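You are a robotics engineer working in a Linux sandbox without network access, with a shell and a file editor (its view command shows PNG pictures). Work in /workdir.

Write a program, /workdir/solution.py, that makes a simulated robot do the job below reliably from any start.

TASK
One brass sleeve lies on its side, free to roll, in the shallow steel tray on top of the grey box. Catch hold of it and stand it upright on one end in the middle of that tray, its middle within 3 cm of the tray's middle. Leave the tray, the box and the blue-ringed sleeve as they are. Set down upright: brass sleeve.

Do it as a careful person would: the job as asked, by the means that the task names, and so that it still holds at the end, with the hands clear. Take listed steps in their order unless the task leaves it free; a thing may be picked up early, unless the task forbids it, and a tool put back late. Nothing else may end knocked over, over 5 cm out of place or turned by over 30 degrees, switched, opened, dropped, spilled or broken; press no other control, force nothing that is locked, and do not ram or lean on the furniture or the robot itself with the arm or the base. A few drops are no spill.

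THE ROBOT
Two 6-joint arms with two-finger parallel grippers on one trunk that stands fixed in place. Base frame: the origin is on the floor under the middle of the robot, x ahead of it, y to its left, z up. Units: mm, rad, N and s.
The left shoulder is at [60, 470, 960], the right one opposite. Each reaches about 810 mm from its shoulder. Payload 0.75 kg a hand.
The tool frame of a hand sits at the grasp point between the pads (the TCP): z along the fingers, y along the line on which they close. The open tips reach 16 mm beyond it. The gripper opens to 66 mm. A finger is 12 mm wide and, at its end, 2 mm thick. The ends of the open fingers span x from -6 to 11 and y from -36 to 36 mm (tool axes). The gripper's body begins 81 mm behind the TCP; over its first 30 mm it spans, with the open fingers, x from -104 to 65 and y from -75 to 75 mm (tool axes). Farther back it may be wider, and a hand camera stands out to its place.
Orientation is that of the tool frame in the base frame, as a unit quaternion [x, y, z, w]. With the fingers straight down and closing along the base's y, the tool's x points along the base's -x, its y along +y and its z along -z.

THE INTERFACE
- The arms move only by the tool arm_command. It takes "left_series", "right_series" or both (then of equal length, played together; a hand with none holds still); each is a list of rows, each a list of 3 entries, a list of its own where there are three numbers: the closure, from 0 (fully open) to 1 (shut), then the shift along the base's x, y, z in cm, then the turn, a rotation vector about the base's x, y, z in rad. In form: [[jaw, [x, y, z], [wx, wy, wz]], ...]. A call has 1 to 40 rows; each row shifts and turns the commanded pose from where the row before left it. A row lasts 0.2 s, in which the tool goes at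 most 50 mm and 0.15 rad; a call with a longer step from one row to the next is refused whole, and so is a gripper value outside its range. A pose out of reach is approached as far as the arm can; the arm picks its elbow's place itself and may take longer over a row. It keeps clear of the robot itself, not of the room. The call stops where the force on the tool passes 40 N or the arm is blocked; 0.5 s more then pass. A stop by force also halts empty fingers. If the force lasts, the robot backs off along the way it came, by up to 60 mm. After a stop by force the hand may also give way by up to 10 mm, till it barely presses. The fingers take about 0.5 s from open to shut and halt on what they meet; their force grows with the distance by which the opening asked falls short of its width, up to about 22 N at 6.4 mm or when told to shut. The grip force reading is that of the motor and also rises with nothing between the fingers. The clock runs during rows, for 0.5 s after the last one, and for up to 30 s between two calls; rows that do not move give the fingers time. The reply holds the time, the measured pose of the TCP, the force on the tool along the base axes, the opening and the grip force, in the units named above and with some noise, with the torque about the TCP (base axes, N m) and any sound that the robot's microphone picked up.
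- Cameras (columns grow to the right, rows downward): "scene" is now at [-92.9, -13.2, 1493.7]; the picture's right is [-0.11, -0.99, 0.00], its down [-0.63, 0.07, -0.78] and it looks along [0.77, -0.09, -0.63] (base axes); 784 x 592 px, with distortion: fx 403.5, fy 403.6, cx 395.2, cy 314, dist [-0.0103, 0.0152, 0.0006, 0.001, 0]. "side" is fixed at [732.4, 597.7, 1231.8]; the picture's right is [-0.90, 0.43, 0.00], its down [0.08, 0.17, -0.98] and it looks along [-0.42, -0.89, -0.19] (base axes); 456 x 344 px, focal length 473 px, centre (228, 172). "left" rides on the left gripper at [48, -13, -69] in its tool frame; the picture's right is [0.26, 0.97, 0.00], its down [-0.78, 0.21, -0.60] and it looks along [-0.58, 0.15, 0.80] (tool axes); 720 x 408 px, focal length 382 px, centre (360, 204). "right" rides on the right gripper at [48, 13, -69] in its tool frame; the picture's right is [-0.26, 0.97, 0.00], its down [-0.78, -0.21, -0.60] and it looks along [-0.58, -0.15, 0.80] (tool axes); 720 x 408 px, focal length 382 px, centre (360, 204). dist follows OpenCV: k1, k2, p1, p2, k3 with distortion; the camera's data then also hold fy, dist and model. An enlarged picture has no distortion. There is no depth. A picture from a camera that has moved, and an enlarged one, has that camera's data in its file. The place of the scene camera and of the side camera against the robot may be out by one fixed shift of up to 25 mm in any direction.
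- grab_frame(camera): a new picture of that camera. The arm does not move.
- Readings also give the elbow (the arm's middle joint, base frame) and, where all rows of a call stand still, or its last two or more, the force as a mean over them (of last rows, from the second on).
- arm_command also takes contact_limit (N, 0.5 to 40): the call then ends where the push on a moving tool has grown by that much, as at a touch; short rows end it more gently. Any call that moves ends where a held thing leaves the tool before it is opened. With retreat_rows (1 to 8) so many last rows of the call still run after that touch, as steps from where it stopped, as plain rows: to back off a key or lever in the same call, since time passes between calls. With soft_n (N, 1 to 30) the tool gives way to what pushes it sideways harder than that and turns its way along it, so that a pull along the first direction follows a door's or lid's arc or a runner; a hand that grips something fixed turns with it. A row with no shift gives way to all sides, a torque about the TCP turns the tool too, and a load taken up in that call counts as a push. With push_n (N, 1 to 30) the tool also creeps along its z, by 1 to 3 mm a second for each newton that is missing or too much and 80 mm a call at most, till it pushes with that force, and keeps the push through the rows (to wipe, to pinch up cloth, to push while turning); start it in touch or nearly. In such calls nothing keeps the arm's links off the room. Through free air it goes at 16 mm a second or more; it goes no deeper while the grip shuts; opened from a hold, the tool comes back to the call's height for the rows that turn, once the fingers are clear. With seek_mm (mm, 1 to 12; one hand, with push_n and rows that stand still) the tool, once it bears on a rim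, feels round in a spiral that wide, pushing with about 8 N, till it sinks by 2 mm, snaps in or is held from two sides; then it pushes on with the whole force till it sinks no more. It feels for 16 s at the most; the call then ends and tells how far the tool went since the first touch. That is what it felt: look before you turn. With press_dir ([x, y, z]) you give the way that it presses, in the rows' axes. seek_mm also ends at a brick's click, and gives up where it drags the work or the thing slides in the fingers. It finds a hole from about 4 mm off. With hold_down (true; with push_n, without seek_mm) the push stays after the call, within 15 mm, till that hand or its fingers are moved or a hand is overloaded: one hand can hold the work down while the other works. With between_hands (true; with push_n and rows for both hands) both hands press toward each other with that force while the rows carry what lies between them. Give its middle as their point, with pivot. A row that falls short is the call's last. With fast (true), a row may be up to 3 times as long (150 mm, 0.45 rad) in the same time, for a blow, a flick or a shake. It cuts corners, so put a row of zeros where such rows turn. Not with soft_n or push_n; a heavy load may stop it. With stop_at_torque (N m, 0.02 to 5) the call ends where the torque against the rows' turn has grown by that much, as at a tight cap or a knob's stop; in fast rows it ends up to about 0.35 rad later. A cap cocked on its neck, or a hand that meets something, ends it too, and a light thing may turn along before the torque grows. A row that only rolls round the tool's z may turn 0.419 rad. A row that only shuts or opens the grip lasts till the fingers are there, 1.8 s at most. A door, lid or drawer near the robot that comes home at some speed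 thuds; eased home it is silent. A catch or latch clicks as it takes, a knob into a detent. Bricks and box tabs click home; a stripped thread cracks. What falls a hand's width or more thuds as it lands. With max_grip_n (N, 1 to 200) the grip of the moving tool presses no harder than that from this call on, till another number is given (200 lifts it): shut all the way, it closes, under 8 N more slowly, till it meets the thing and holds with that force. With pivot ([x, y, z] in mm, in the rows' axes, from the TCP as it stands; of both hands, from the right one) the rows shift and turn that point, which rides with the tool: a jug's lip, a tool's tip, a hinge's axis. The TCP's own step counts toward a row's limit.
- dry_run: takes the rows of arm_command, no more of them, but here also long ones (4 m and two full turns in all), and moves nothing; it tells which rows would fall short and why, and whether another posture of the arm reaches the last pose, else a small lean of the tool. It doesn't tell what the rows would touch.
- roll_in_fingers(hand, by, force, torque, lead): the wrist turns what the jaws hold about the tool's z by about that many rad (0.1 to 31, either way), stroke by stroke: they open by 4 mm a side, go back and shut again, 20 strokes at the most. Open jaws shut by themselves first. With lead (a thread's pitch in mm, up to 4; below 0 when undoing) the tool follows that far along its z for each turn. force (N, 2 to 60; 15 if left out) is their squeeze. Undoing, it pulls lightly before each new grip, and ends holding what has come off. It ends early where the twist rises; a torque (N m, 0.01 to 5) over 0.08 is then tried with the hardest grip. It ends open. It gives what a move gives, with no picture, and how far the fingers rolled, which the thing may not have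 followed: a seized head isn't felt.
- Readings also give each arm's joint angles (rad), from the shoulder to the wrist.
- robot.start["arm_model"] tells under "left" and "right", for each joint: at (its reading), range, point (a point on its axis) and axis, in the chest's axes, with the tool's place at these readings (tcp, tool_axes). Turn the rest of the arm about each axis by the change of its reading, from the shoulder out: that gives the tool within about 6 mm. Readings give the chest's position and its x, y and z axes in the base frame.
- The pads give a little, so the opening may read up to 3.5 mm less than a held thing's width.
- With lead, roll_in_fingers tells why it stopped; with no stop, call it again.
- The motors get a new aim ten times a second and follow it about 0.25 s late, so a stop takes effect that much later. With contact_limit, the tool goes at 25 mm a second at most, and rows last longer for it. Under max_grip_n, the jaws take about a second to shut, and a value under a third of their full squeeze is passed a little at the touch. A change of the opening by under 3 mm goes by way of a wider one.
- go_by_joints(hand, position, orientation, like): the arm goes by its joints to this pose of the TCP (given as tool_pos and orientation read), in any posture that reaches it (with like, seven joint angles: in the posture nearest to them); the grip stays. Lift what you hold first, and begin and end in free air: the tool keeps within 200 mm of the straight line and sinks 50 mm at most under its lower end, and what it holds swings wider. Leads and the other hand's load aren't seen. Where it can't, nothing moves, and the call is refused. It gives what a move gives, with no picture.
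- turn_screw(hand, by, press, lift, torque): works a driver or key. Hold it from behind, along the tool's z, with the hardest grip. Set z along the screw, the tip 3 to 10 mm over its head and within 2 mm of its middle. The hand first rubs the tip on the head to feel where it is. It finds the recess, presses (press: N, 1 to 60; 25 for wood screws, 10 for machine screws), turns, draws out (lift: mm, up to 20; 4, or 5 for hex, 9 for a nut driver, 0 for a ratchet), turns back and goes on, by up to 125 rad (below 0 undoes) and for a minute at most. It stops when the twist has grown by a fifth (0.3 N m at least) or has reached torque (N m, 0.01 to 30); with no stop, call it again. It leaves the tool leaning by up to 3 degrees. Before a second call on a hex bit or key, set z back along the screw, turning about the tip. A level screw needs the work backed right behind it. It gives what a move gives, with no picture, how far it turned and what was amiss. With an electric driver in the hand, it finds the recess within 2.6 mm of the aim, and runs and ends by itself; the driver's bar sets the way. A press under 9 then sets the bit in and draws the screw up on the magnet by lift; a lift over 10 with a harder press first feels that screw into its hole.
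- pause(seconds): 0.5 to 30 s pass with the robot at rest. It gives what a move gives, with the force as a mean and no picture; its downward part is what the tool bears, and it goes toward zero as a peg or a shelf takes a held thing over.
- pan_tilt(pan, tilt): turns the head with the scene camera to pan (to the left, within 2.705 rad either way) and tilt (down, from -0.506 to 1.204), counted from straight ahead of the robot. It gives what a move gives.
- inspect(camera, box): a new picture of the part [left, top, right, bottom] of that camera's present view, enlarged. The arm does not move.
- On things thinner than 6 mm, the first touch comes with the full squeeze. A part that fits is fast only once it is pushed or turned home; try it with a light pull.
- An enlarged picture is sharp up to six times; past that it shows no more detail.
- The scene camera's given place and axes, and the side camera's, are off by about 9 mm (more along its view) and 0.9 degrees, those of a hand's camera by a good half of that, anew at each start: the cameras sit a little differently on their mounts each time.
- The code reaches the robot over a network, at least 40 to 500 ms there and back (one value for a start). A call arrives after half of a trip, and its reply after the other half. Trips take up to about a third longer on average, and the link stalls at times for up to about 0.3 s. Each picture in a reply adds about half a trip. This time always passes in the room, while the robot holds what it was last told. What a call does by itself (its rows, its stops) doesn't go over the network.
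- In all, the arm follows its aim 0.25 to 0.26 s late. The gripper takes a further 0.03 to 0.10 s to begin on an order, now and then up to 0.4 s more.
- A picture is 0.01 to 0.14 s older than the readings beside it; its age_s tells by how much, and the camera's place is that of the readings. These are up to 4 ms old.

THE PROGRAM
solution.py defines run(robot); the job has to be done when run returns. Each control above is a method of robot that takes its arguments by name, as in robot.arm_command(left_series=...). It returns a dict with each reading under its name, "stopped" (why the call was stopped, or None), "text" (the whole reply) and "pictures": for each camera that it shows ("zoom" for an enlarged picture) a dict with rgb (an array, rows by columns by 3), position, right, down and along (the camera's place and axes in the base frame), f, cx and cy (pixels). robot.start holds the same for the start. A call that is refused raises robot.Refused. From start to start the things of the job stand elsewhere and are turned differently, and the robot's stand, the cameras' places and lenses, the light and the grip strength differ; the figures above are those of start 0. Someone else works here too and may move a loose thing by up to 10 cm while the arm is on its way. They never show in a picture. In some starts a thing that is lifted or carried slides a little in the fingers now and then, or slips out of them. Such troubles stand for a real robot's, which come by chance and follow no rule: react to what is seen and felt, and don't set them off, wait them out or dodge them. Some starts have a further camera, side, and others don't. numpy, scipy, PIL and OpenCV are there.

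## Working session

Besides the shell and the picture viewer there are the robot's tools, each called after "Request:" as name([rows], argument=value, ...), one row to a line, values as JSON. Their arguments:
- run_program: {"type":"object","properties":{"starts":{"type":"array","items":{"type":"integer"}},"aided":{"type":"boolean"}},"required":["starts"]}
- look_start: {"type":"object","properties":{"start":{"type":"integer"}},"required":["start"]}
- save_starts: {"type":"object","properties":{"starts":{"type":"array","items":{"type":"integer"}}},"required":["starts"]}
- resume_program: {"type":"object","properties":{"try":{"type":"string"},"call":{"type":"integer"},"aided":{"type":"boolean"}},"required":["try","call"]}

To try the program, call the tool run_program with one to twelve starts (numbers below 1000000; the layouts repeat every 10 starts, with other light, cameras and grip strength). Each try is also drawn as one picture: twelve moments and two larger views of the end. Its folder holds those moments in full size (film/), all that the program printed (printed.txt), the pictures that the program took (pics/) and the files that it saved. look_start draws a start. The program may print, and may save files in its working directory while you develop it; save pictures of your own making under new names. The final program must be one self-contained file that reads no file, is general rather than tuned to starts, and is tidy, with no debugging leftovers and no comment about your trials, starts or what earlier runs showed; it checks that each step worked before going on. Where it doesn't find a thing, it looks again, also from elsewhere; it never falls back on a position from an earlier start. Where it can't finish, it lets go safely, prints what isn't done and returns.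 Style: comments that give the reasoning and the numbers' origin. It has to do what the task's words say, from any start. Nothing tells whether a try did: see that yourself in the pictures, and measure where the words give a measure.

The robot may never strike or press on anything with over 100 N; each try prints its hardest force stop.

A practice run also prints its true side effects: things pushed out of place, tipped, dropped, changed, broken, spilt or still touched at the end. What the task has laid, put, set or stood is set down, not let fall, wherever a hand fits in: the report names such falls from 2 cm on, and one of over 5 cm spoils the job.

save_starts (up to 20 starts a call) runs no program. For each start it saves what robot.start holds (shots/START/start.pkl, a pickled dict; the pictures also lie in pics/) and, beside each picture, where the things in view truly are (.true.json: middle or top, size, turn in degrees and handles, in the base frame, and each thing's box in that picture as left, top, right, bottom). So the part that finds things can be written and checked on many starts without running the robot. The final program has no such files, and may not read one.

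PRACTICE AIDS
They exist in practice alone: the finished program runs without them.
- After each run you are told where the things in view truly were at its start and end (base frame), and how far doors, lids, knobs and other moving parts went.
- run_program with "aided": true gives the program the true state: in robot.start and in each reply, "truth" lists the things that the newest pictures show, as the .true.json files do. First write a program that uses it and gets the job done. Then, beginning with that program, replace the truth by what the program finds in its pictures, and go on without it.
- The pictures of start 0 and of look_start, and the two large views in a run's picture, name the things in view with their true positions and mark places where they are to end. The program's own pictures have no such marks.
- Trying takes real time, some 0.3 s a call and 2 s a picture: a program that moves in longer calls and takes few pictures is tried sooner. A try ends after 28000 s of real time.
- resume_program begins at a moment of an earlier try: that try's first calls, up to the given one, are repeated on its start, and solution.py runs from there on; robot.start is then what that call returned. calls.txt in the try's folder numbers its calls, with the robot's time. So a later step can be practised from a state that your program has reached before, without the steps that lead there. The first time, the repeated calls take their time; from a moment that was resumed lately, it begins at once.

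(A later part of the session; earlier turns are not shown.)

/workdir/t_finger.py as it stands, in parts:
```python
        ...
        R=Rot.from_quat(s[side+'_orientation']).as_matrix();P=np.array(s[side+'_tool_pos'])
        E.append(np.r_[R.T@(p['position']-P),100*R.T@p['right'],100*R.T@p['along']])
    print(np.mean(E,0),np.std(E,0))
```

```bash
cd /workdir; mkdir -p src; cat > src/1_head.py <<'E'
"""Stand the brass sleeve upright in the middle of the steel tray.

The arms cannot reach the tray with the fingers straight down, and a level hand
would lie on the tray's rim. So the hand grips the lying sleeve across its
diameter with the fingers sloping at about 45 degrees: half a turn of the wrist
then brings the sleeve upright, with the fingers at the same slope.

The head camera finds tray and sleeve and judges the result. All that needs
millimetres is measured by the hand's camera against the fingertips and the
tray's rim, since neither the cameras' mounts nor the arm's readings are exact.

Units are mm and rad. Points in a picture are complex: column + 1j * row.
"""
import itertools
from typing import NamedTuple

import cv2
import numpy as np
from scipy.spatial.transform import Rotation

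UP = np.array([0.0, 0.0, 1.0])
LEVEL = np.array([1.0, 1.0, 0.0])
DEGREE = np.pi / 180

# The sleeve measures 53.4 x 67 mm and has a bore of 40 mm.
RADIUS, BORE_RADIUS, HALF_LENGTH = 26.7, 20.0, 33.5

# The tray measures 190 x 215 mm outside. These give the middle line of its rim,
# from the middle of its floor.
RIM_HALF = np.array([94.0, 106.5])
RIM_CORNER, RIM_HEIGHT = 12.0, 18.0

# From the gripper's data: the full opening, and the tips' reach beyond the TCP.
OPEN_GAP, TIP_Z = 66.0, 16.0


class Setback(Exception):
    """A step has not worked; the job goes on from a fresh look."""


# ---------------------------------------------------------------- geometry

def unit(vectors):
    return vectors / np.maximum(np.linalg.norm(vectors, axis=-1, keepdims=True), 1e-9)


def rotation(vectors):
    return Rotation.from_rotvec(vectors).as_matrix()


def rotation_vector(matrix):
    return Rotation.from_matrix(matrix).as_rotvec()


class Pose(NamedTuple):
    """A frame, or a stack of frames: its origin, and its axes as columns."""
    place: np.ndarray
    axes: np.ndarray

    def carry(self, points):
        """Where points that are given in this frame lie."""
        return points @ np.swapaxes(self.axes, -1, -2) + self.place[..., None, :]

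    def shifted(self, shift):
        return Pose(self.place + shift, self.axes)

    def pick(self, index):
        return Pose(self.place[index], self.axes[index])


class Sleeve(NamedTuple):
    middle: np.ndarray
    axis: np.ndarray

    @property
    def upright(self):
        return abs(self.axis[2]) > np.cos(45 * DEGREE)

    def out_of(self, frame):
        return Sleeve(frame.place + frame.axes @ self.middle, frame.axes @ self.axis)

    def within(self, frame):
        return Sleeve((self.middle - frame.place) @ frame.axes, self.axis @ frame.axes)

    def lowest(self):
        """Height of its lowest point."""
        steep = np.minimum(np.abs(self.axis[..., 2]), 1)
        return self.middle[..., 2] - HALF_LENGTH * steep - RADIUS * np.sqrt(1 - steep ** 2)


def finger_section(gap, side, back):
    """Corners of a finger's cross-section, `back` mm behind its tip (tool frame).

    They come as inner -x, inner +x, outer +x, outer -x. The taper is that of
    the fingers' outline in the hand cameras' pictures.
    """
    half_width = 5.0 + 0.26 * back
    inner, outer = gap / 2 + 0.06 * back, gap / 2 + 2.2 + 0.32 * back
    corners = (-half_width, inner), (half_width, inner), (half_width, outer), (-half_width, outer)
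    return np.array([[x, side * y, TIP_Z - back] for x, y in corners])


def rim_line():
    """The tray's rim as a closed line in the tray's frame, in steps of 8 mm."""
    points = []
    for quarter, signs in enumerate([(1, 1), (-1, 1), (-1, -1), (1, -1)]):
        for angle in (quarter + np.linspace(0, 1, 5)) * np.pi / 2:
            points.append((RIM_HALF - RIM_CORNER) * signs
                          + RIM_CORNER * np.array([np.cos(angle), np.sin(angle)]))
    points = np.array(points + points[:1])
    run = np.r_[0, np.cumsum(np.linalg.norm(np.diff(points, axis=0), axis=1))]
    even = np.linspace(0, run[-1], 100)
    return np.c_[np.interp(even, run, points[:, 0]), np.interp(even, run, points[:, 1]),
                 np.full(even.size, RIM_HEIGHT)]


RIM = rim_line()


E
cat > src/2_vision.py <<'E'
# ------------------------------------------------------------------ seeing
# Each thing is found by moving a model of it until the model's lines lie on
# lines of the picture. A "field" holds, for each pixel, a complex number with
# the strength (about 1 at best) and the direction of the line there.

def blur(image, sigma):
    if np.iscomplexobj(image):
        return blur(image.real, sigma) + 1j * blur(image.imag, sigma)
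    return cv2.GaussianBlur(np.ascontiguousarray(image, np.float32), (0, 0), sigma)


def widen(field, sigma):
    """A field whose lines, 3 px wide, are felt from afar with the same strength."""
    return blur(field, sigma) * np.float32(sigma / 1.3)


def dilate(image, size):
    return cv2.dilate(image.astype(np.float32), np.ones((size, size), np.uint8))


def gradient(image):
    down, right = np.gradient(image)
    return right + 1j * down


def sample(image, points):
    """The image at these points (a 2-D array); zero outside the picture."""
    if np.iscomplexobj(image):
        pairs = np.ascontiguousarray(image, np.complex64).view(np.float32)
        return sample(pairs.reshape(*image.shape, 2), points).view(np.complex64)[..., 0]
    return cv2.remap(np.asarray(image, np.float32), points.real.astype(np.float32),
                     points.imag.astype(np.float32), cv2.INTER_LINEAR)


def support(field, paths, order):
    """How many pixels of each path run along lines of the field.

    Order 1 is for borders that have an inside, order 2 for lines that may be
    run either way (their field holds twice the angle); order 0 ignores direction.
    """
    steps = np.diff(paths.astype(np.complex64), axis=-1)
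    lengths = np.abs(steps) + np.float32(1e-6)
    values = sample(field, paths[:, :-1] + steps / 2)
    return ((np.conj(values) * (steps / lengths) ** order).real * lengths).sum(axis=-1)


def best_of(score, candidates, count):
    values = np.concatenate([score(candidates[first:first + 2000])
                             for first in range(0, len(candidates), 2000)])
    return candidates[np.argsort(-values)[:count]]


def climb(score, starts, spread, rounds=14, brood=60):
    """Climb from each start by an evolution strategy; the summits come best first.

    Each cloud of trials takes on the shape of its best steps, so it follows the
    narrow ridges along which, say, distance and tilt make up for each other.
    """
    random = np.random.default_rng(0)
    middles = np.array(starts, float)
    count, size = middles.shape
    shapes = np.tile(np.diag(np.square(spread)), (count, 1, 1))
    for _ in range(rounds):
        steps = random.standard_normal((count, brood, size))
        steps = steps @ np.linalg.cholesky(shapes).swapaxes(1, 2)
        values = score((middles[:, None] + steps).reshape(-1, size)).reshape(count, brood)
        best = np.take_along_axis(steps, np.argsort(-values)[:, :brood // 6, None], axis=1)
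        shapes = 0.45 * shapes + 0.55 * best.swapaxes(1, 2) @ best / best.shape[1]
        middles += best.mean(axis=1)
    return best_of(score, middles, count)


def camera_pose(picture):
    axes = np.array([picture["right"], picture["down"], picture["along"]], float)
    return Pose(np.array(picture["position"], float), axes.T)


class View:
    """A picture, and the pose of its camera in the frame that we measure in."""

    def __init__(self, picture, camera):
        self.camera = camera
        self.focal = picture["f"]
        self.centre = picture["cx"] - 0.5 + 1j * (picture["cy"] - 0.5)
        self.colour = blur(np.asarray(picture["rgb"]), 1.1)
        self.light = np.log(self.colour.mean(axis=2) + 20)
        self.free = np.ones(self.light.shape, np.float32)

    def project(self, points):
        local = (points - self.camera.place) @ self.camera.axes
        scale = self.focal / np.maximum(local[..., 2], 5)
        return self.centre + scale * (local[..., 0] + 1j * local[..., 1])

    def ray(self, pixel):
        slope = (pixel - self.centre) / self.focal
        return self.camera.axes @ unit(np.array([slope.real, slope.imag, 1]))

    def hide(self, points):
        """Leave out the part of the picture that a convex body covers."""
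        pixels = self.project(points)
        hull = cv2.convexHull(np.c_[pixels.real, pixels.imag].round().astype(np.int32))
        cv2.fillConvexPoly(self.free, hull, 0)
        cv2.polylines(self.free, [hull], True, 0, 9)

    def yellowness(self):
        """Log of red and green over blue: about 0.2 on brass and 0 on grey.

        Most of any picture is grey, so its median gives the colour cast.
        """
        yellow = np.log(self.colour + 8) @ np.array([0.6, 0.4, -1], np.float32)
        usable = (self.colour.max(axis=2) < 245) & (self.light >= np.median(self.light))
        return yellow - np.median(yellow[usable] if usable.any() else yellow)

    def brass_borders(self):
        """Field of order 1. A burnt-out highlight has no colour and makes no border."""
        brass = np.clip(self.yellowness(), 0, 0.22) / 0.18
        unburnt = np.clip((250 - self.colour.min(axis=2)) / 20, 0, 1)
        return 3.3j * gradient(blur(brass, 0.7)) * unburnt * self.free

    def edges(self):
        """Field of order 2, in which a faint edge counts nearly as a strong one."""
        slope = gradient(self.light)
        return -(slope / (dilate(np.abs(slope), 7) + 0.008)) ** 2 * self.free

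    def bright_lines(self):
        """Field of order 2: thin lines that are brighter than both their sides."""
        bend = gradient(gradient(blur(self.light, 1.0)))
        twice = bend / (np.abs(bend) + 1e-9)
        across = 4j * np.sqrt(twice)
        rows, columns = np.indices(self.light.shape)
        pixels = columns + 1j * rows
        sides = np.maximum(sample(self.light, pixels + across), sample(self.light, pixels - across))
        height = np.maximum(self.light - sides - 0.005, 0)
        return twice * height / (dilate(height, 5) + 0.03) * self.free


def fit_camera_shift(view):
    """How far a hand's camera sits off its given place, from the open fingertips.

    The view is in the tool's frame. The mount is off by about 5 mm; its half
    degree of turn comes to under 1 mm at the fingers and is taken up by the shift.
    """
    outlines = np.array([np.r_[finger_section(OPEN_GAP, side, 20)[:1],
                               finger_section(OPEN_GAP, side, 0)[:3],
                               finger_section(OPEN_GAP, side, 20)[2:3]][::side]
                         for side in (1, -1)])
    outlines = np.concatenate([np.linspace(outlines[:, k], outlines[:, k + 1], steps, axis=1)
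                               for k, steps in enumerate((10, 8, 2, 10))], axis=1)
    slope = gradient(view.light)
    sharp = 1j * slope / (dilate(np.abs(slope), 9) + 0.03)

    def scorer(field):
        return lambda shifts: sum(support(field, view.project(line - shifts[:, None]), 1)
                                  for line in outlines)

    rough = scorer(widen(sharp, 5))
    grid = np.array(list(itertools.product(np.arange(-16.0, 17, 2), repeat=3)))
    shift = climb(scorer(sharp), climb(rough, best_of(rough, grid, 6), [1.5] * 3), [0.5] * 3)[:1]
    length = np.abs(np.diff(view.project(outlines - shift))).sum()
    return shift[0], scorer(sharp)(shift)[0] / length


def fit_tray(view, guess, shift_doubt, turn_doubt):
    """The tray's pose from its gleaming rim, and the share of the rim that fits.

    The doubts tell how far the guess may well be off: as a shift to the right,
    downward and away as the camera sees it, and as a turn about x, y and z.
    """
    doubt = np.r_[shift_doubt, turn_doubt]
    away = unit(guess.place - view.camera.place)
    right = unit(np.cross(view.camera.axes[:, 1], away))
    ways = np.array([right, np.cross(away, right), away])
    sharp = view.bright_lines()

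    def poses(changes):
        return Pose(guess.place + changes[:, :3] @ ways, rotation(changes[:, 3:]) @ guess.axes)

    def scorer(field, rim):
        # Straying by one doubt costs as much as 6 px of rim: enough to settle
        # what the picture leaves open, too little to outweigh what it shows.
        return lambda changes: (support(field, view.project(poses(changes).carry(rim)), 2)
                                - 6 * ((changes / doubt) ** 2).sum(axis=1))

    rough = scorer(widen(sharp, 6), RIM[::3])
    trials = np.random.default_rng(0).standard_normal((60000, 6)) * doubt
    spread = np.minimum(doubt, [4, 4, 8, 0.03, 0.03, 0.03])
    found = climb(scorer(widen(sharp, 4), RIM), best_of(rough, trials, 24), spread, 10, 42)
    tray = poses(climb(scorer(sharp, RIM), found[:8], spread / 3, 18)[:1])
    line = view.project(tray.carry(RIM))
    return tray.pick(0), support(sharp, line, 2)[0] / max(support(view.free, line, 0)[0], 200)


class SleeveFinder:
    """Fits the sleeve's outline to the brass in a view, and its bore to the edges.

    The bore matters: seen from above at a slant, a standing sleeve and one that
    lies end-on have nearly the same outline.
    """

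    def __init__(self, view):
        self.view = view
        self.borders, self.edges = view.brass_borders(), view.edges()

    def lines(self, sleeves, count):
        """Outlines; and of the nearer end: whether it shows, its edge and its bore."""
        to_eye = self.view.camera.place - sleeves.middle
        along = (to_eye * sleeves.axis).sum(axis=1, keepdims=True)
        across = to_eye - along * sleeves.axis
        axis = np.where(along < 0, -sleeves.axis, sleeves.axis)
        frames = Pose(sleeves.middle,
                      np.stack([unit(across), np.cross(axis, unit(across)), axis], axis=2))

        def drawn(angle, radius, height):
            parts = np.broadcast_arrays(radius * np.cos(angle), radius * np.sin(angle), height)
            return self.view.project(frames.carry(np.stack(parts, axis=-1)))

        # The line of sight grazes the mantle at this angle from its nearest line.
        distance = np.linalg.norm(across, axis=1, keepdims=True)
        graze = np.arccos(RADIUS / np.maximum(distance, RADIUS))
        end_shows = np.abs(along) > HALF_LENGTH
        run = np.linspace(-1, 1, count)
        near_arc = np.where(end_shows, np.pi + (np.pi - graze) * run, -graze * run)
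        outline = np.hstack([drawn(graze * run, RADIUS, -HALF_LENGTH),
                             drawn(graze, RADIUS, HALF_LENGTH * run),
                             drawn(near_arc, RADIUS, HALF_LENGTH),
                             drawn(-graze, RADIUS, -HALF_LENGTH * run)])
        bore = drawn(np.linspace(-np.pi, np.pi, 2 * count), BORE_RADIUS, HALF_LENGTH)
        return outline, end_shows[:, 0], drawn(graze * run, RADIUS, HALF_LENGTH), bore

    def scorer(self, model, sigma=None):
        """Score for the parameters of a model, which gives sleeves and their penalties."""
        borders = widen(self.borders, sigma) if sigma else self.borders
        edges = widen(self.edges, sigma) if sigma else self.edges

        def score(parameters):
            sleeves, penalty = model(parameters)
            outline, end_shows, end_edge, bore = self.lines(sleeves, 9 if sigma else 22)
            inner = end_shows * (support(edges, end_edge, 2) + support(edges, bore, 2))
            return (support(borders, outline, 1) + 0.4 * (support(edges, outline, 2) + inner)
                    - penalty)
        return score

    def fit(self, model, trials, spread):
        """The model's best sleeve and its score; `spread` is the trials' spacing."""
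        distance = np.linalg.norm(model(trials)[0].middle.mean(axis=0) - self.view.camera.place)
        rough = self.scorer(model, max(3.0, 2.5 * self.view.focal / distance))
        sharp = self.scorer(model)
        found = climb(rough, best_of(rough, trials, 8), spread, 8, 42)
        found = climb(sharp, found[:4], np.array(spread) / 2, 16)[:1]
        sleeves = model(found)[0]
        return Sleeve(sleeves.middle[0], sleeves.axis[0]), sharp(found)[0]

    def share(self, sleeve):
        """The share of this sleeve's visible outline that lies on a border of brass."""
        outline = self.lines(Sleeve(sleeve.middle[None], sleeve.axis[None]), 40)[0]
        visible = max(support(self.view.free, outline, 0)[0], np.abs(np.diff(outline)).sum() / 3)
        return support(widen(self.borders, 2.5), outline, 1)[0] / visible

    def in_tray(self, tray):
        """The sleeve lying or standing anywhere on the tray's floor."""
        def lying(values):
            x, y, heading = values.T
            middles = tray.carry(np.c_[x, y, np.full_like(x, RADIUS)])
            return Sleeve(middles, np.c_[np.cos(heading), np.sin(heading)] @ tray.axes.T[:2]), 0

        def standing(values):
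            middles = tray.carry(np.c_[values, np.full(len(values), HALF_LENGTH)])
            return Sleeve(middles, np.tile(tray.axes[:, 2], (len(values), 1))), 0

        xs, ys = (np.arange(20 - half, half - 19, 5) for half in RIM_HALF)
        headings = np.arange(0, 180, 15) * DEGREE
        fits = (self.fit(lying, np.array(list(itertools.product(xs, ys, headings))), [3, 3, 0.1]),
                self.fit(standing, np.array(list(itertools.product(xs, ys))), [3, 3]))
        return max(fits, key=lambda fit: fit[1])[0]

    def near(self, guess):
        """The sleeve in any pose within some 5 mm and 6 degrees of the guess."""
        doubt = np.array([5, 5, 5, 0.1, 0.1])
        sideways = np.linalg.svd(guess.axis[None])[2][1:]

        def model(changes):
            sleeves = Sleeve(guess.middle + changes[:, :3],
                             unit(guess.axis + changes[:, 3:] @ sideways))
            return sleeves, 4 * ((changes / doubt) ** 2).sum(axis=1)

        trials = np.random.default_rng(0).standard_normal((2000, 5)) * doubt
        return self.fit(model, trials, doubt / 2.5)[0]

    def in_fingers(self):
        """The held sleeve (tool frame). The pads let it slide and swivel in their plane only."""
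        def model(values):
            swivel, skew = values[:, 3:].T
            sleeves = Sleeve(values[:, :3], unit(np.c_[np.sin(swivel), skew, np.cos(swivel)]))
            return sleeves, 4 * ((values[:, 1] / 1.5) ** 2 + (skew / 0.03) ** 2)

        trials = itertools.product(np.arange(-32.0, 33, 4), [0], np.arange(-24, 41, 4),
                                   np.arange(0, 180, 7.5) * DEGREE, [0])
        return self.fit(model, np.array(list(trials)), [2.5, 1, 2.5, 0.07, 0.02])[0]


E
cat > t_vis.py <<'E'
import pickle,time,sys
exec(open('src/1_head.py').read()+open('src/2_vision.py').read())
np.set_printoptions(precision=1,suppress=True,linewidth=200)
def draw(im,paths,col):
    for p in paths: cv2.polylines(im,[(np.c_[p.real,p.imag]*8).round().astype(np.int32)],False,col,1,cv2.LINE_AA,3)
def drawsl(im,F,s):
    o,e,a,b=F.lines(Sleeve(s.middle[None],s.axis[None]),30); draw(im,[o[0]]+([a[0],b[0]] if e[0] else []),(255,0,0))
def tr(T,n):
    t=[t for t in T if t['name']==n]; return t[0] if t else None
if __name__=='__main__':
  rows=[]
  for i in range(8):
    L={x[0]:x for x in pickle.load(open(f'runs/005_start{i}/log.pkl','rb'))}
    st=pickle.load(open(f'shots/{i}/start.pkl','rb'));side='right' if i==3 else 'left'
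    T0=np.array(tr(L['s0'][2],'blank tray')['top']);ims=[]
    for tag in('s0','send'):
        _,p,T,_=L[tag];t0=time.time();v=View(p,camera_pose(p));ts=tr(T,'brass sleeve')
        tray,q=fit_tray(v,Pose(np.array(ts['centre'])-[0,0,30],np.eye(3)),[45,30,50],[.012,.012,.3])
        t1=time.time();F=SleeveFinder(v);s=F.in_tray(tray);w=s.within(tray)
        print(i,tag,'tray',tray.place-T0,np.degrees(rotation_vector(tray.axes)),'q %.2f'%q,'sleeve err',w.middle-(ts['centre']-T0),w.axis*10,'q %.2f'%F.share(s),'t %.1f %.1f'%(t1-t0,time.time()-t1))
        im=p['rgb'].copy();draw(im,[v.project(tray.carry(RIM))],(0,255,0));drawsl(im,F,s);ims.append(im[130:538,150:750])
    tool0=Pose(np.array(st[side+'_tool_pos']),Rotation.from_quat(st[side+'_orientation']).as_matrix());c=camera_pose(st['pictures'][side])
    mount=Pose((c.place-tool0.place)@tool0.axes,tool0.axes.T@c.axes)
    for tag in('pre','pre2'):
        _,p,T,r=L[tag];t0=time.time()
        sh,q=fit_camera_shift(View(p,mount));c=camera_pose(p);R=c.axes@mount.axes.T;tool=Pose(c.place-R@mount.place,R)
        v=View(p,c.shifted(R@sh))
        for sd in(1,-1): v.hide(tool.carry(np.r_[finger_section(66,sd,0),finger_section(66,sd,70)]))
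        tray,qt=fit_tray(v,Pose(T0,np.eye(3)),[12,12,8],[.06]*3)
        F=SleeveFinder(v);s0=F.in_tray(tray);s=F.near(s0);E=tray.axes.T;ts=tr(T,'brass sleeve')
        print(i,tag,'cam',sh,'q %.2f'%q,'skew',np.degrees(rotation_vector(E)),'tray',tool.place+E@(tray.place-tool.place)-T0,'q %.2f'%qt,'rel',s0.within(tray).middle-(ts['centre']-T0),s.within(tray).middle-(ts['centre']-T0),s.within(tray).axis*57,'q %.2f'%F.share(s),'t %.1f'%(time.time()-t0))
    im=p['rgb'].copy();im[v.free==0]//=2;draw(im,[v.project(tray.carry(RIM))],(0,255,0));drawsl(im,F,s);ims.append(im[:,100:650])
    for tag in('shut','lift','top','set'):
        _,p,T,r=L[tag];t0=time.time();v=View(p,mount.shifted(sh));g=r[side+'_opening']
        for sd in(1,-1): v.hide(np.r_[finger_section(g,sd,0),finger_section(g,sd,70)])
        F=SleeveFinder(v);s=F.in_fingers();R=camera_pose(p).axes@mount.axes.T;ts=tr(T,'brass sleeve')
        print(i,tag,'open',g,s.middle,'swivel %.1f skew %.1f'%(np.degrees(np.arctan2(s.axis[0],s.axis[2])),57*s.axis[1]),'q %.2f'%F.share(s),'tilt %.1f raw %.1f'%(np.degrees(np.arccos(abs((E@R@s.axis)[2]))),np.degrees(np.arccos(abs((R@s.axis)[2])))),ts['tilt'],'pos err',r[side+'_tool_pos']+E@R@s.middle-ts['centre'],'t %.1f'%(time.time()-t0))
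        if tag=='top': im=p['rgb'].copy();im[v.free==0]//=2;drawsl(im,F,s);ims.append(im[:,150:600])
    rows.append(np.hstack(ims))
  cv2.imwrite('pics/m11.png',np.vstack([rows[k] for k in(1,2,3,5)])[...,::-1])
E
python3 t_vis.py
```

```text
0 s0 tray [-10.4   0.1   1.7] [ 1.4  0.  -0.3] q 0.62 sleeve err [ 2.2 -0.  -0.3] [10. -0. -0.] q 0.49 t 0.9 0.6
0 send tray [-10.4  -0.2   1.7] [ 1.3  0.1 -0.4] q 0.57 sleeve err [ 2.   0.2 -0.5] [-0. -0. 10.] q 0.53 t 1.0 1.0
0 pre cam [-10.4  -2.9   3.2] q 0.62 skew [-1.8 -1.2 -0. ] tray [ -3.8 -11.3  -3.4] q 0.82 rel [-0.1  6.  -0.3] [-1.1  6.  -0.5] [56.9 -0.8 -3.1] q 0.55 t 2.2
0 pre2 cam [-10.4  -3.    3.2] q 0.65 skew [ 1.3 -1.5  0. ] tray [-2.9  3.3  0.3] q 0.78 rel [-3.2 -1.9 -0.3] [-3.9 -2.5 -1.5] [-57.    0.4   1.8] q 0.38 t 2.5
0 shut open 54.0 [-6.5  0.1  5.4] swivel 43.8 skew -0.2 q 0.59 tilt 89.7 raw 88.8 90 pos err [-2.8  0.6 -4.9] t 0.6
0 lift open 53.3 [-7.8  0.   6.9] swivel 45.2 skew -0.2 q 0.61 tilt 89.7 raw 88.7 90 pos err [-3.2  0.1 -4.7] t 0.6
0 top open 53.3 [-10.    0.1   9.9] swivel 48.5 skew -0.4 q 0.47 tilt 10.3 raw 9.1 12 pos err [ 1.9 -1.7  5.3] t 0.6
0 set open 53.6 [-12.1   0.5   4. ] swivel 41.3 skew -2.2 q 0.48 tilt 5.5 raw 3.6 6 pos err [ 2.3 -0.1  5.2] t 0.6
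1 s0 tray [-12.7 -14.9 -24.1] [ 0.3  0.7 -0.3] q 0.65 sleeve err [ 3.1 -0.2 -0.3] [10. -0. -0.] q 0.58 t 0.9 1.1
1 send tray [-12.4 -14.8 -24. ] [ 0.2  0.5 -0.4] q 0.64 sleeve err [ 3.3 -0.7 -0.5] [-0. -0. 10.] q 0.52 t 0.9 1.0
1 pre cam [-4.6  1.2  3.3] q 0.72 skew [-1.3 -0.8  0.1] tray [-0.1  0.2 -3.2] q 0.82 rel [ 0.5  1.1 -0.3] [0.3 1.1 0.1] [-57.   -0.   -0.7] q 0.65 t 2.1
1 pre2 cam [-4.7  1.1  3.6] q 0.71 skew [ 0.1 -0.3 -0.1] tray [-0.3 11.5  4. ] q 0.82 rel [-3.7 -6.1 -0.3] [-3.8 -6.8 -2. ] [-57.    0.4   0.5] q 0.41 t 1.4
1 shut open 54.2 [2.7 0.4 6. ] swivel 36.2 skew -0.4 q 0.47 tilt 81.7 raw 81.4 90 pos err [-2.7  2.6 -0.4] t 0.3
1 lift open 54.2 [3.6 0.1 9.9] swivel 45.9 skew 1.1 q 0.66 tilt 90.0 raw 89.7 90 pos err [ 0.6  2.5 -2.6] t 0.3
1 top open 54.2 [ 3.6 -0.   9.9] swivel 45.9 skew 0.9 q 0.46 tilt 4.1 raw 4.3 3 pos err [3.1 0.  0.4] t 0.3
1 set open 53.4 [ 5.4  0.2 10. ] swivel 39.9 skew -0.3 q 0.38 tilt 4.3 raw 4.1 0 pos err [3.2 0.7 1.8] t 0.3
2 s0 tray [ 14.6 -15.3  -8.6] [ 0.1  0.1 -0.8] q 0.63 sleeve err [ 3.1  0.1 -0.3] [10.  -0.1 -0. ] q 0.51 t 0.9 1.0
2 send tray [ 14.2 -15.5  -8.1] [-0.   0.1 -0.9] q 0.57 sleeve err [ 4.6 -0.4 -0.3] [-6.6  7.5 -0. ] q 0.53 t 0.8 0.9
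2 pre cam [-5.6 -0.3  0.4] q 0.64 skew [-0.8  1.1  1.7] tray [-7.  -7.1 -1.7] q 0.82 rel [-3.9 -0.1 -0.3] [-2.4  1.4  3.7] [56.9 -1.5 -3.3] q 0.51 t 1.4
2 pre2 cam [-5.6 -0.3  0.4] q 0.66 skew [2.7 1.6 1.1] tray [ -9.1  -8.1 -13.4] q 0.71 rel [-0.9 -0.8 -0.3] [-0.3  5.1 14.8] [56.8 -2.6 -4.5] q 0.45 t 1.4
2 shut open 54.1 [-6.6  0.8 -0.5] swivel 46.0 skew -1.4 q 0.55 tilt 89.2 raw 89.3 90 pos err [-6.4 -6.6 -1. ] t 0.3
2 lift open 53.2 [-11.5   0.4   6.8] swivel 78.9 skew -0.1 q 0.50 tilt 59.0 raw 57.7 121 pos err [-6.9 -5.8 -1. ] t 0.3
2 top open 53.1 [-16.5   0.   11.5] swivel 90.3 skew 0.5 q 0.41 tilt 52.2 raw 49.1 50 pos err [-0.7 -6.   3.9] t 0.3
2 set open 53.1 [-16.3   0.1  11.6] swivel 89.6 skew 0.4 q 0.42 tilt 49.0 raw 45.9 48 pos err [-0.8 -6.2  3.1] t 0.3
3 s0 tray [16.2  9.9 -8.3] [ 0.6 -0.7  0.6] q 0.70 sleeve err [ 3.  -0.2 -0.3] [10.  0. -0.] q 0.54 t 0.5 0.6
3 send tray [16.4 10.2 -8.3] [ 0.6 -0.8  0.6] q 0.65 sleeve err [ 2.5 -0.4 -0.5] [ 0. -0. 10.] q 0.50 t 0.5 0.5
3 pre cam [-1.2  0.7 -6.7] q 0.61 skew [ 1.6 -2.6  3.8] tray [-3.9 10.5 -7.1] q 0.77 rel [-1.1 -8.4 -0.3] [ 0.6 -7.7 -3.1] [-57.   -0.6   0.8] q 0.66 t 1.3
3 pre2 cam [-1.2  0.7 -6.7] q 0.60 skew [-0.9 -3.   3.5] tray [-2.2  2.4 -8.9] q 0.80 rel [ 0.1 -5.6 -0.3] [ 0.3 -5.4 -1. ] [57.   0.   0.3] q 0.64 t 1.3
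3 shut open 53.8 [-0.2 -0.4 13. ] swivel 42.4 skew 1.4 q 0.39 tilt 90.0 raw 87.0 90 pos err [-6.  -7.4 -8. ] t 0.3
3 lift open 53.3 [ 2.6 -0.3 18.5] swivel 43.7 skew 0.2 q 0.64 tilt 89.8 raw 87.2 89 pos err [-1.4 -5.6 -8.1] t 0.3
3 top open 53.3 [ 3.  -0.2 18.8] swivel 43.0 skew -0.0 q 0.51 tilt 2.5 raw 0.9 6 pos err [ 3.2 -2.3  3.2] t 0.3
3 set open 53.6 [ 3.  -0.1 18.1] swivel 45.8 skew 1.9 q 0.50 tilt 0.3 raw 3.0 4 pos err [ 4.4 -3.8  3.9] t 0.3
4 s0 tray [11.3  8.3 -4.1] [ 0.8 -0.8  0.3] q 0.63 sleeve err [ 2.  -0.1 -0.3] [10. -0.  0.] q 0.50 t 0.5 0.5
4 send tray [11.9  8.1 -4.2] [ 0.9 -0.9  0.4] q 0.60 sleeve err [ 1.2  0.5 -0.5] [-0.  0. 10.] q 0.52 t 0.5 0.5
4 pre cam [-0.1  0.6  3. ] q 0.70 skew [-1.1 -1.1 -0.9] tray [ 0.8  3.1 -5.8] q 0.85 rel [ 0.6  0.2 -0.3] [0.3 0.3 0.3] [57.  -0.1  0.5] q 0.60 t 1.2
4 pre2 cam [-0.2  0.5  3.2] q 0.73 skew [-1.2 -1.2 -0.8] tray [ 1.2 10.   2.1] q 0.83 rel [-4.3 -4.  -0.3] [-4.  -4.7 -1.9] [57.   0.1  1. ] q 0.41 t 1.3
4 shut open 54.3 [ 2.9  0.3 13.3] swivel 38.7 skew -0.9 q 0.40 tilt 84.6 raw 83.4 90 pos err [-3.3  4.3 -3.5] t 0.5
4 lift open 54.3 [ 5.  -0.2 15.6] swivel 40.9 skew -0.2 q 0.49 tilt 85.6 raw 84.4 89 pos err [-0.3  4.4 -3.4] t 0.4
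4 top open 54.3 [ 5.   0.1 16.5] swivel 41.2 skew -1.5 q 0.43 tilt 3.2 raw 2.1 2 pos err [3.4 0.5 0.5] t 0.3
4 set open 54.0 [ 4.6  0.2 15.7] swivel 40.5 skew -1.6 q 0.43 tilt 6.2 raw 4.6 0 pos err [3.4 1.8 0.9] t 0.3
5 s0 tray [-10.6 -13.7 -26.6] [-0.6  1.2 -0.4] q 0.56 sleeve err [ 4.4  0.  -0.3] [10. -0.  0.] q 0.49 t 0.9 1.0
5 send tray [-10.2 -13.7 -26.4] [-0.7  1.  -0.3] q 0.52 sleeve err [ 3.9 -0.2 -0.5] [ 0. -0. 10.] q 0.55 t 1.0 1.0
5 pre cam [ 1.1 -0.1 -3. ] q 0.70 skew [ 2.2  0.1 -4. ] tray [ 2.1  7.  -4.4] q 0.83 rel [ 1.1 -2.2 -0.3] [ 0.4 -2.   1.1] [57.   0.1  0.5] q 0.58 t 2.4
5 pre2 cam [ 1.1 -0.1 -3. ] q 0.66 skew [ 0.3 -0.  -4.1] tray [ 1.8  2.6 -3. ] q 0.85 rel [ 0.  -0.3 -0.3] [-3.8  1.6  5. ] [57.  -0.2  0.9] q 0.36 t 2.7
5 shut open 54.0 [ 5.8 -0.1 13.6] swivel 42.5 skew -1.1 q 0.36 tilt 87.1 raw 87.1 90 pos err [-2.   2.8 -1.8] t 0.7
5 lift open 54.0 [ 8.5 -0.2 19.2] swivel 41.1 skew -0.3 q 0.46 tilt 84.6 raw 84.6 83 pos err [ 3.5  2.9 -3. ] t 0.7
5 top open 54.0 [ 8.5 -0.2 19.3] swivel 41.1 skew -0.7 q 0.43 tilt 1.0 raw 1.3 5 pos err [ 3.6 -1.7 -5.5] t 0.7
5 set open 54.0 [ 9.1 -0.4 16.3] swivel 45.3 skew -0.1 q 0.40 tilt 1.2 raw 1.4 0 pos err [ 2.2 -2.  -4.6] t 0.5
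6 s0 tray [ -4.4 -23.3 -14.1] [-0.2  0.2 -0.3] q 0.56 sleeve err [ 2.5  0.2 -0.3] [10.  -0.1  0. ] q 0.59 t 1.0 1.1
6 send tray [ -3.3 -23.3 -14.4] [ 0.3  0.2 -0.5] q 0.56 sleeve err [ 1.2  0.9 -0.5] [-0.  0. 10.] q 0.48 t 1.0 1.1
6 pre cam [-0.5 -3.4  1.9] q 0.67 skew [-2.2  1.5  3.6] tray [ 1.9  4.6 -4.2] q 0.81 rel [ 0.8 -3.3 -0.3] [ 0.2 -2.9  1.3] [57.   0.5  1. ] q 0.60 t 2.6
6 pre2 cam [-0.5 -3.4  2. ] q 0.66 skew [-2.1  1.8  3.5] tray [ 1.   2.8 -5.8] q 0.83 rel [ 2.6 -3.4 -0.3] [-1.9 -0.8  6.1] [-56.8   2.1   4.2] q 0.52 t 1.3
6 shut open 54.2 [5.9 0.3 9.1] swivel 47.6 skew 4.0 q 0.63 tilt 89.3 raw 87.5 90 pos err [ 2.2 -1.3 -2.5] t 0.3
6 lift open 54.2 [ 6.2 -0.   8.8] swivel 48.2 skew 4.0 q 0.65 tilt 89.7 raw 88.5 89 pos err [ 2.3 -0.7 -1.8] t 0.5
6 top open 54.2 [ 6.8 -0.1  9.2] swivel 47.8 skew 3.6 q 0.49 tilt 6.0 raw 6.9 5 pos err [ 4.  -2.2 -3. ] t 0.6
6 set open 54.0 [ 6.8 -0.4  9.1] swivel 44.9 skew 3.6 q 0.47 tilt 1.4 raw 3.7 2 pos err [ 3.2 -2.5 -2.5] t 0.6
7 s0 tray [-20.6  -3.3 -15.8] [0.1 0.1 0.3] q 0.70 sleeve err [ 2.9  0.2 -0.3] [10.  -0.1 -0. ] q 0.53 t 0.7 0.9
7 send tray [-20.2  -3.3 -16. ] [ 0.2 -0.   0.3] q 0.70 sleeve err [ 2.9  0.5 -0.5] [ 0. -0. 10.] q 0.53 t 0.6 0.6
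7 pre cam [2.6 1.4 3.3] q 0.72 skew [-1.2  2.8  2.5] tray [  4.1   1.5 -13.4] q 0.70 rel [ 0.6 -1.6 -0.3] [-0.4  2.4 12.8] [57.   0.4  1.1] q 0.56 t 1.3
7 pre2 cam [2.5 1.4 3.4] q 0.66 skew [-1.7  3.7  2. ] tray [ 1.8  7.9 -2.3] q 0.83 rel [ 1.5 -7.  -0.3] [-1.7 -5.3  4.7] [56.7 -2.6 -5.4] q 0.51 t 1.4
7 shut open 54.5 [ 5.6  0.7 11.4] swivel 49.0 skew 2.8 q 0.58 tilt 89.2 raw 85.6 90 pos err [ 3.6 -3.  -1.2] t 0.3
7 lift open 54.5 [ 6.1  0.3 10.8] swivel 49.3 skew 3.0 q 0.64 tilt 89.0 raw 87.4 89 pos err [ 2.7 -0.9 -1.1] t 0.3
7 top open 53.8 [ 7.   0.  12.6] swivel 48.5 skew 0.4 q 0.47 tilt 8.7 raw 6.5 7 pos err [ 2.  -2.7 -7. ] t 0.3
7 set open 53.8 [ 7.   0.  12.6] swivel 48.4 skew 0.4 q 0.45 tilt 7.4 raw 4.9 6 pos err [ 0.9 -3.7 -6.6] t 0.3
```

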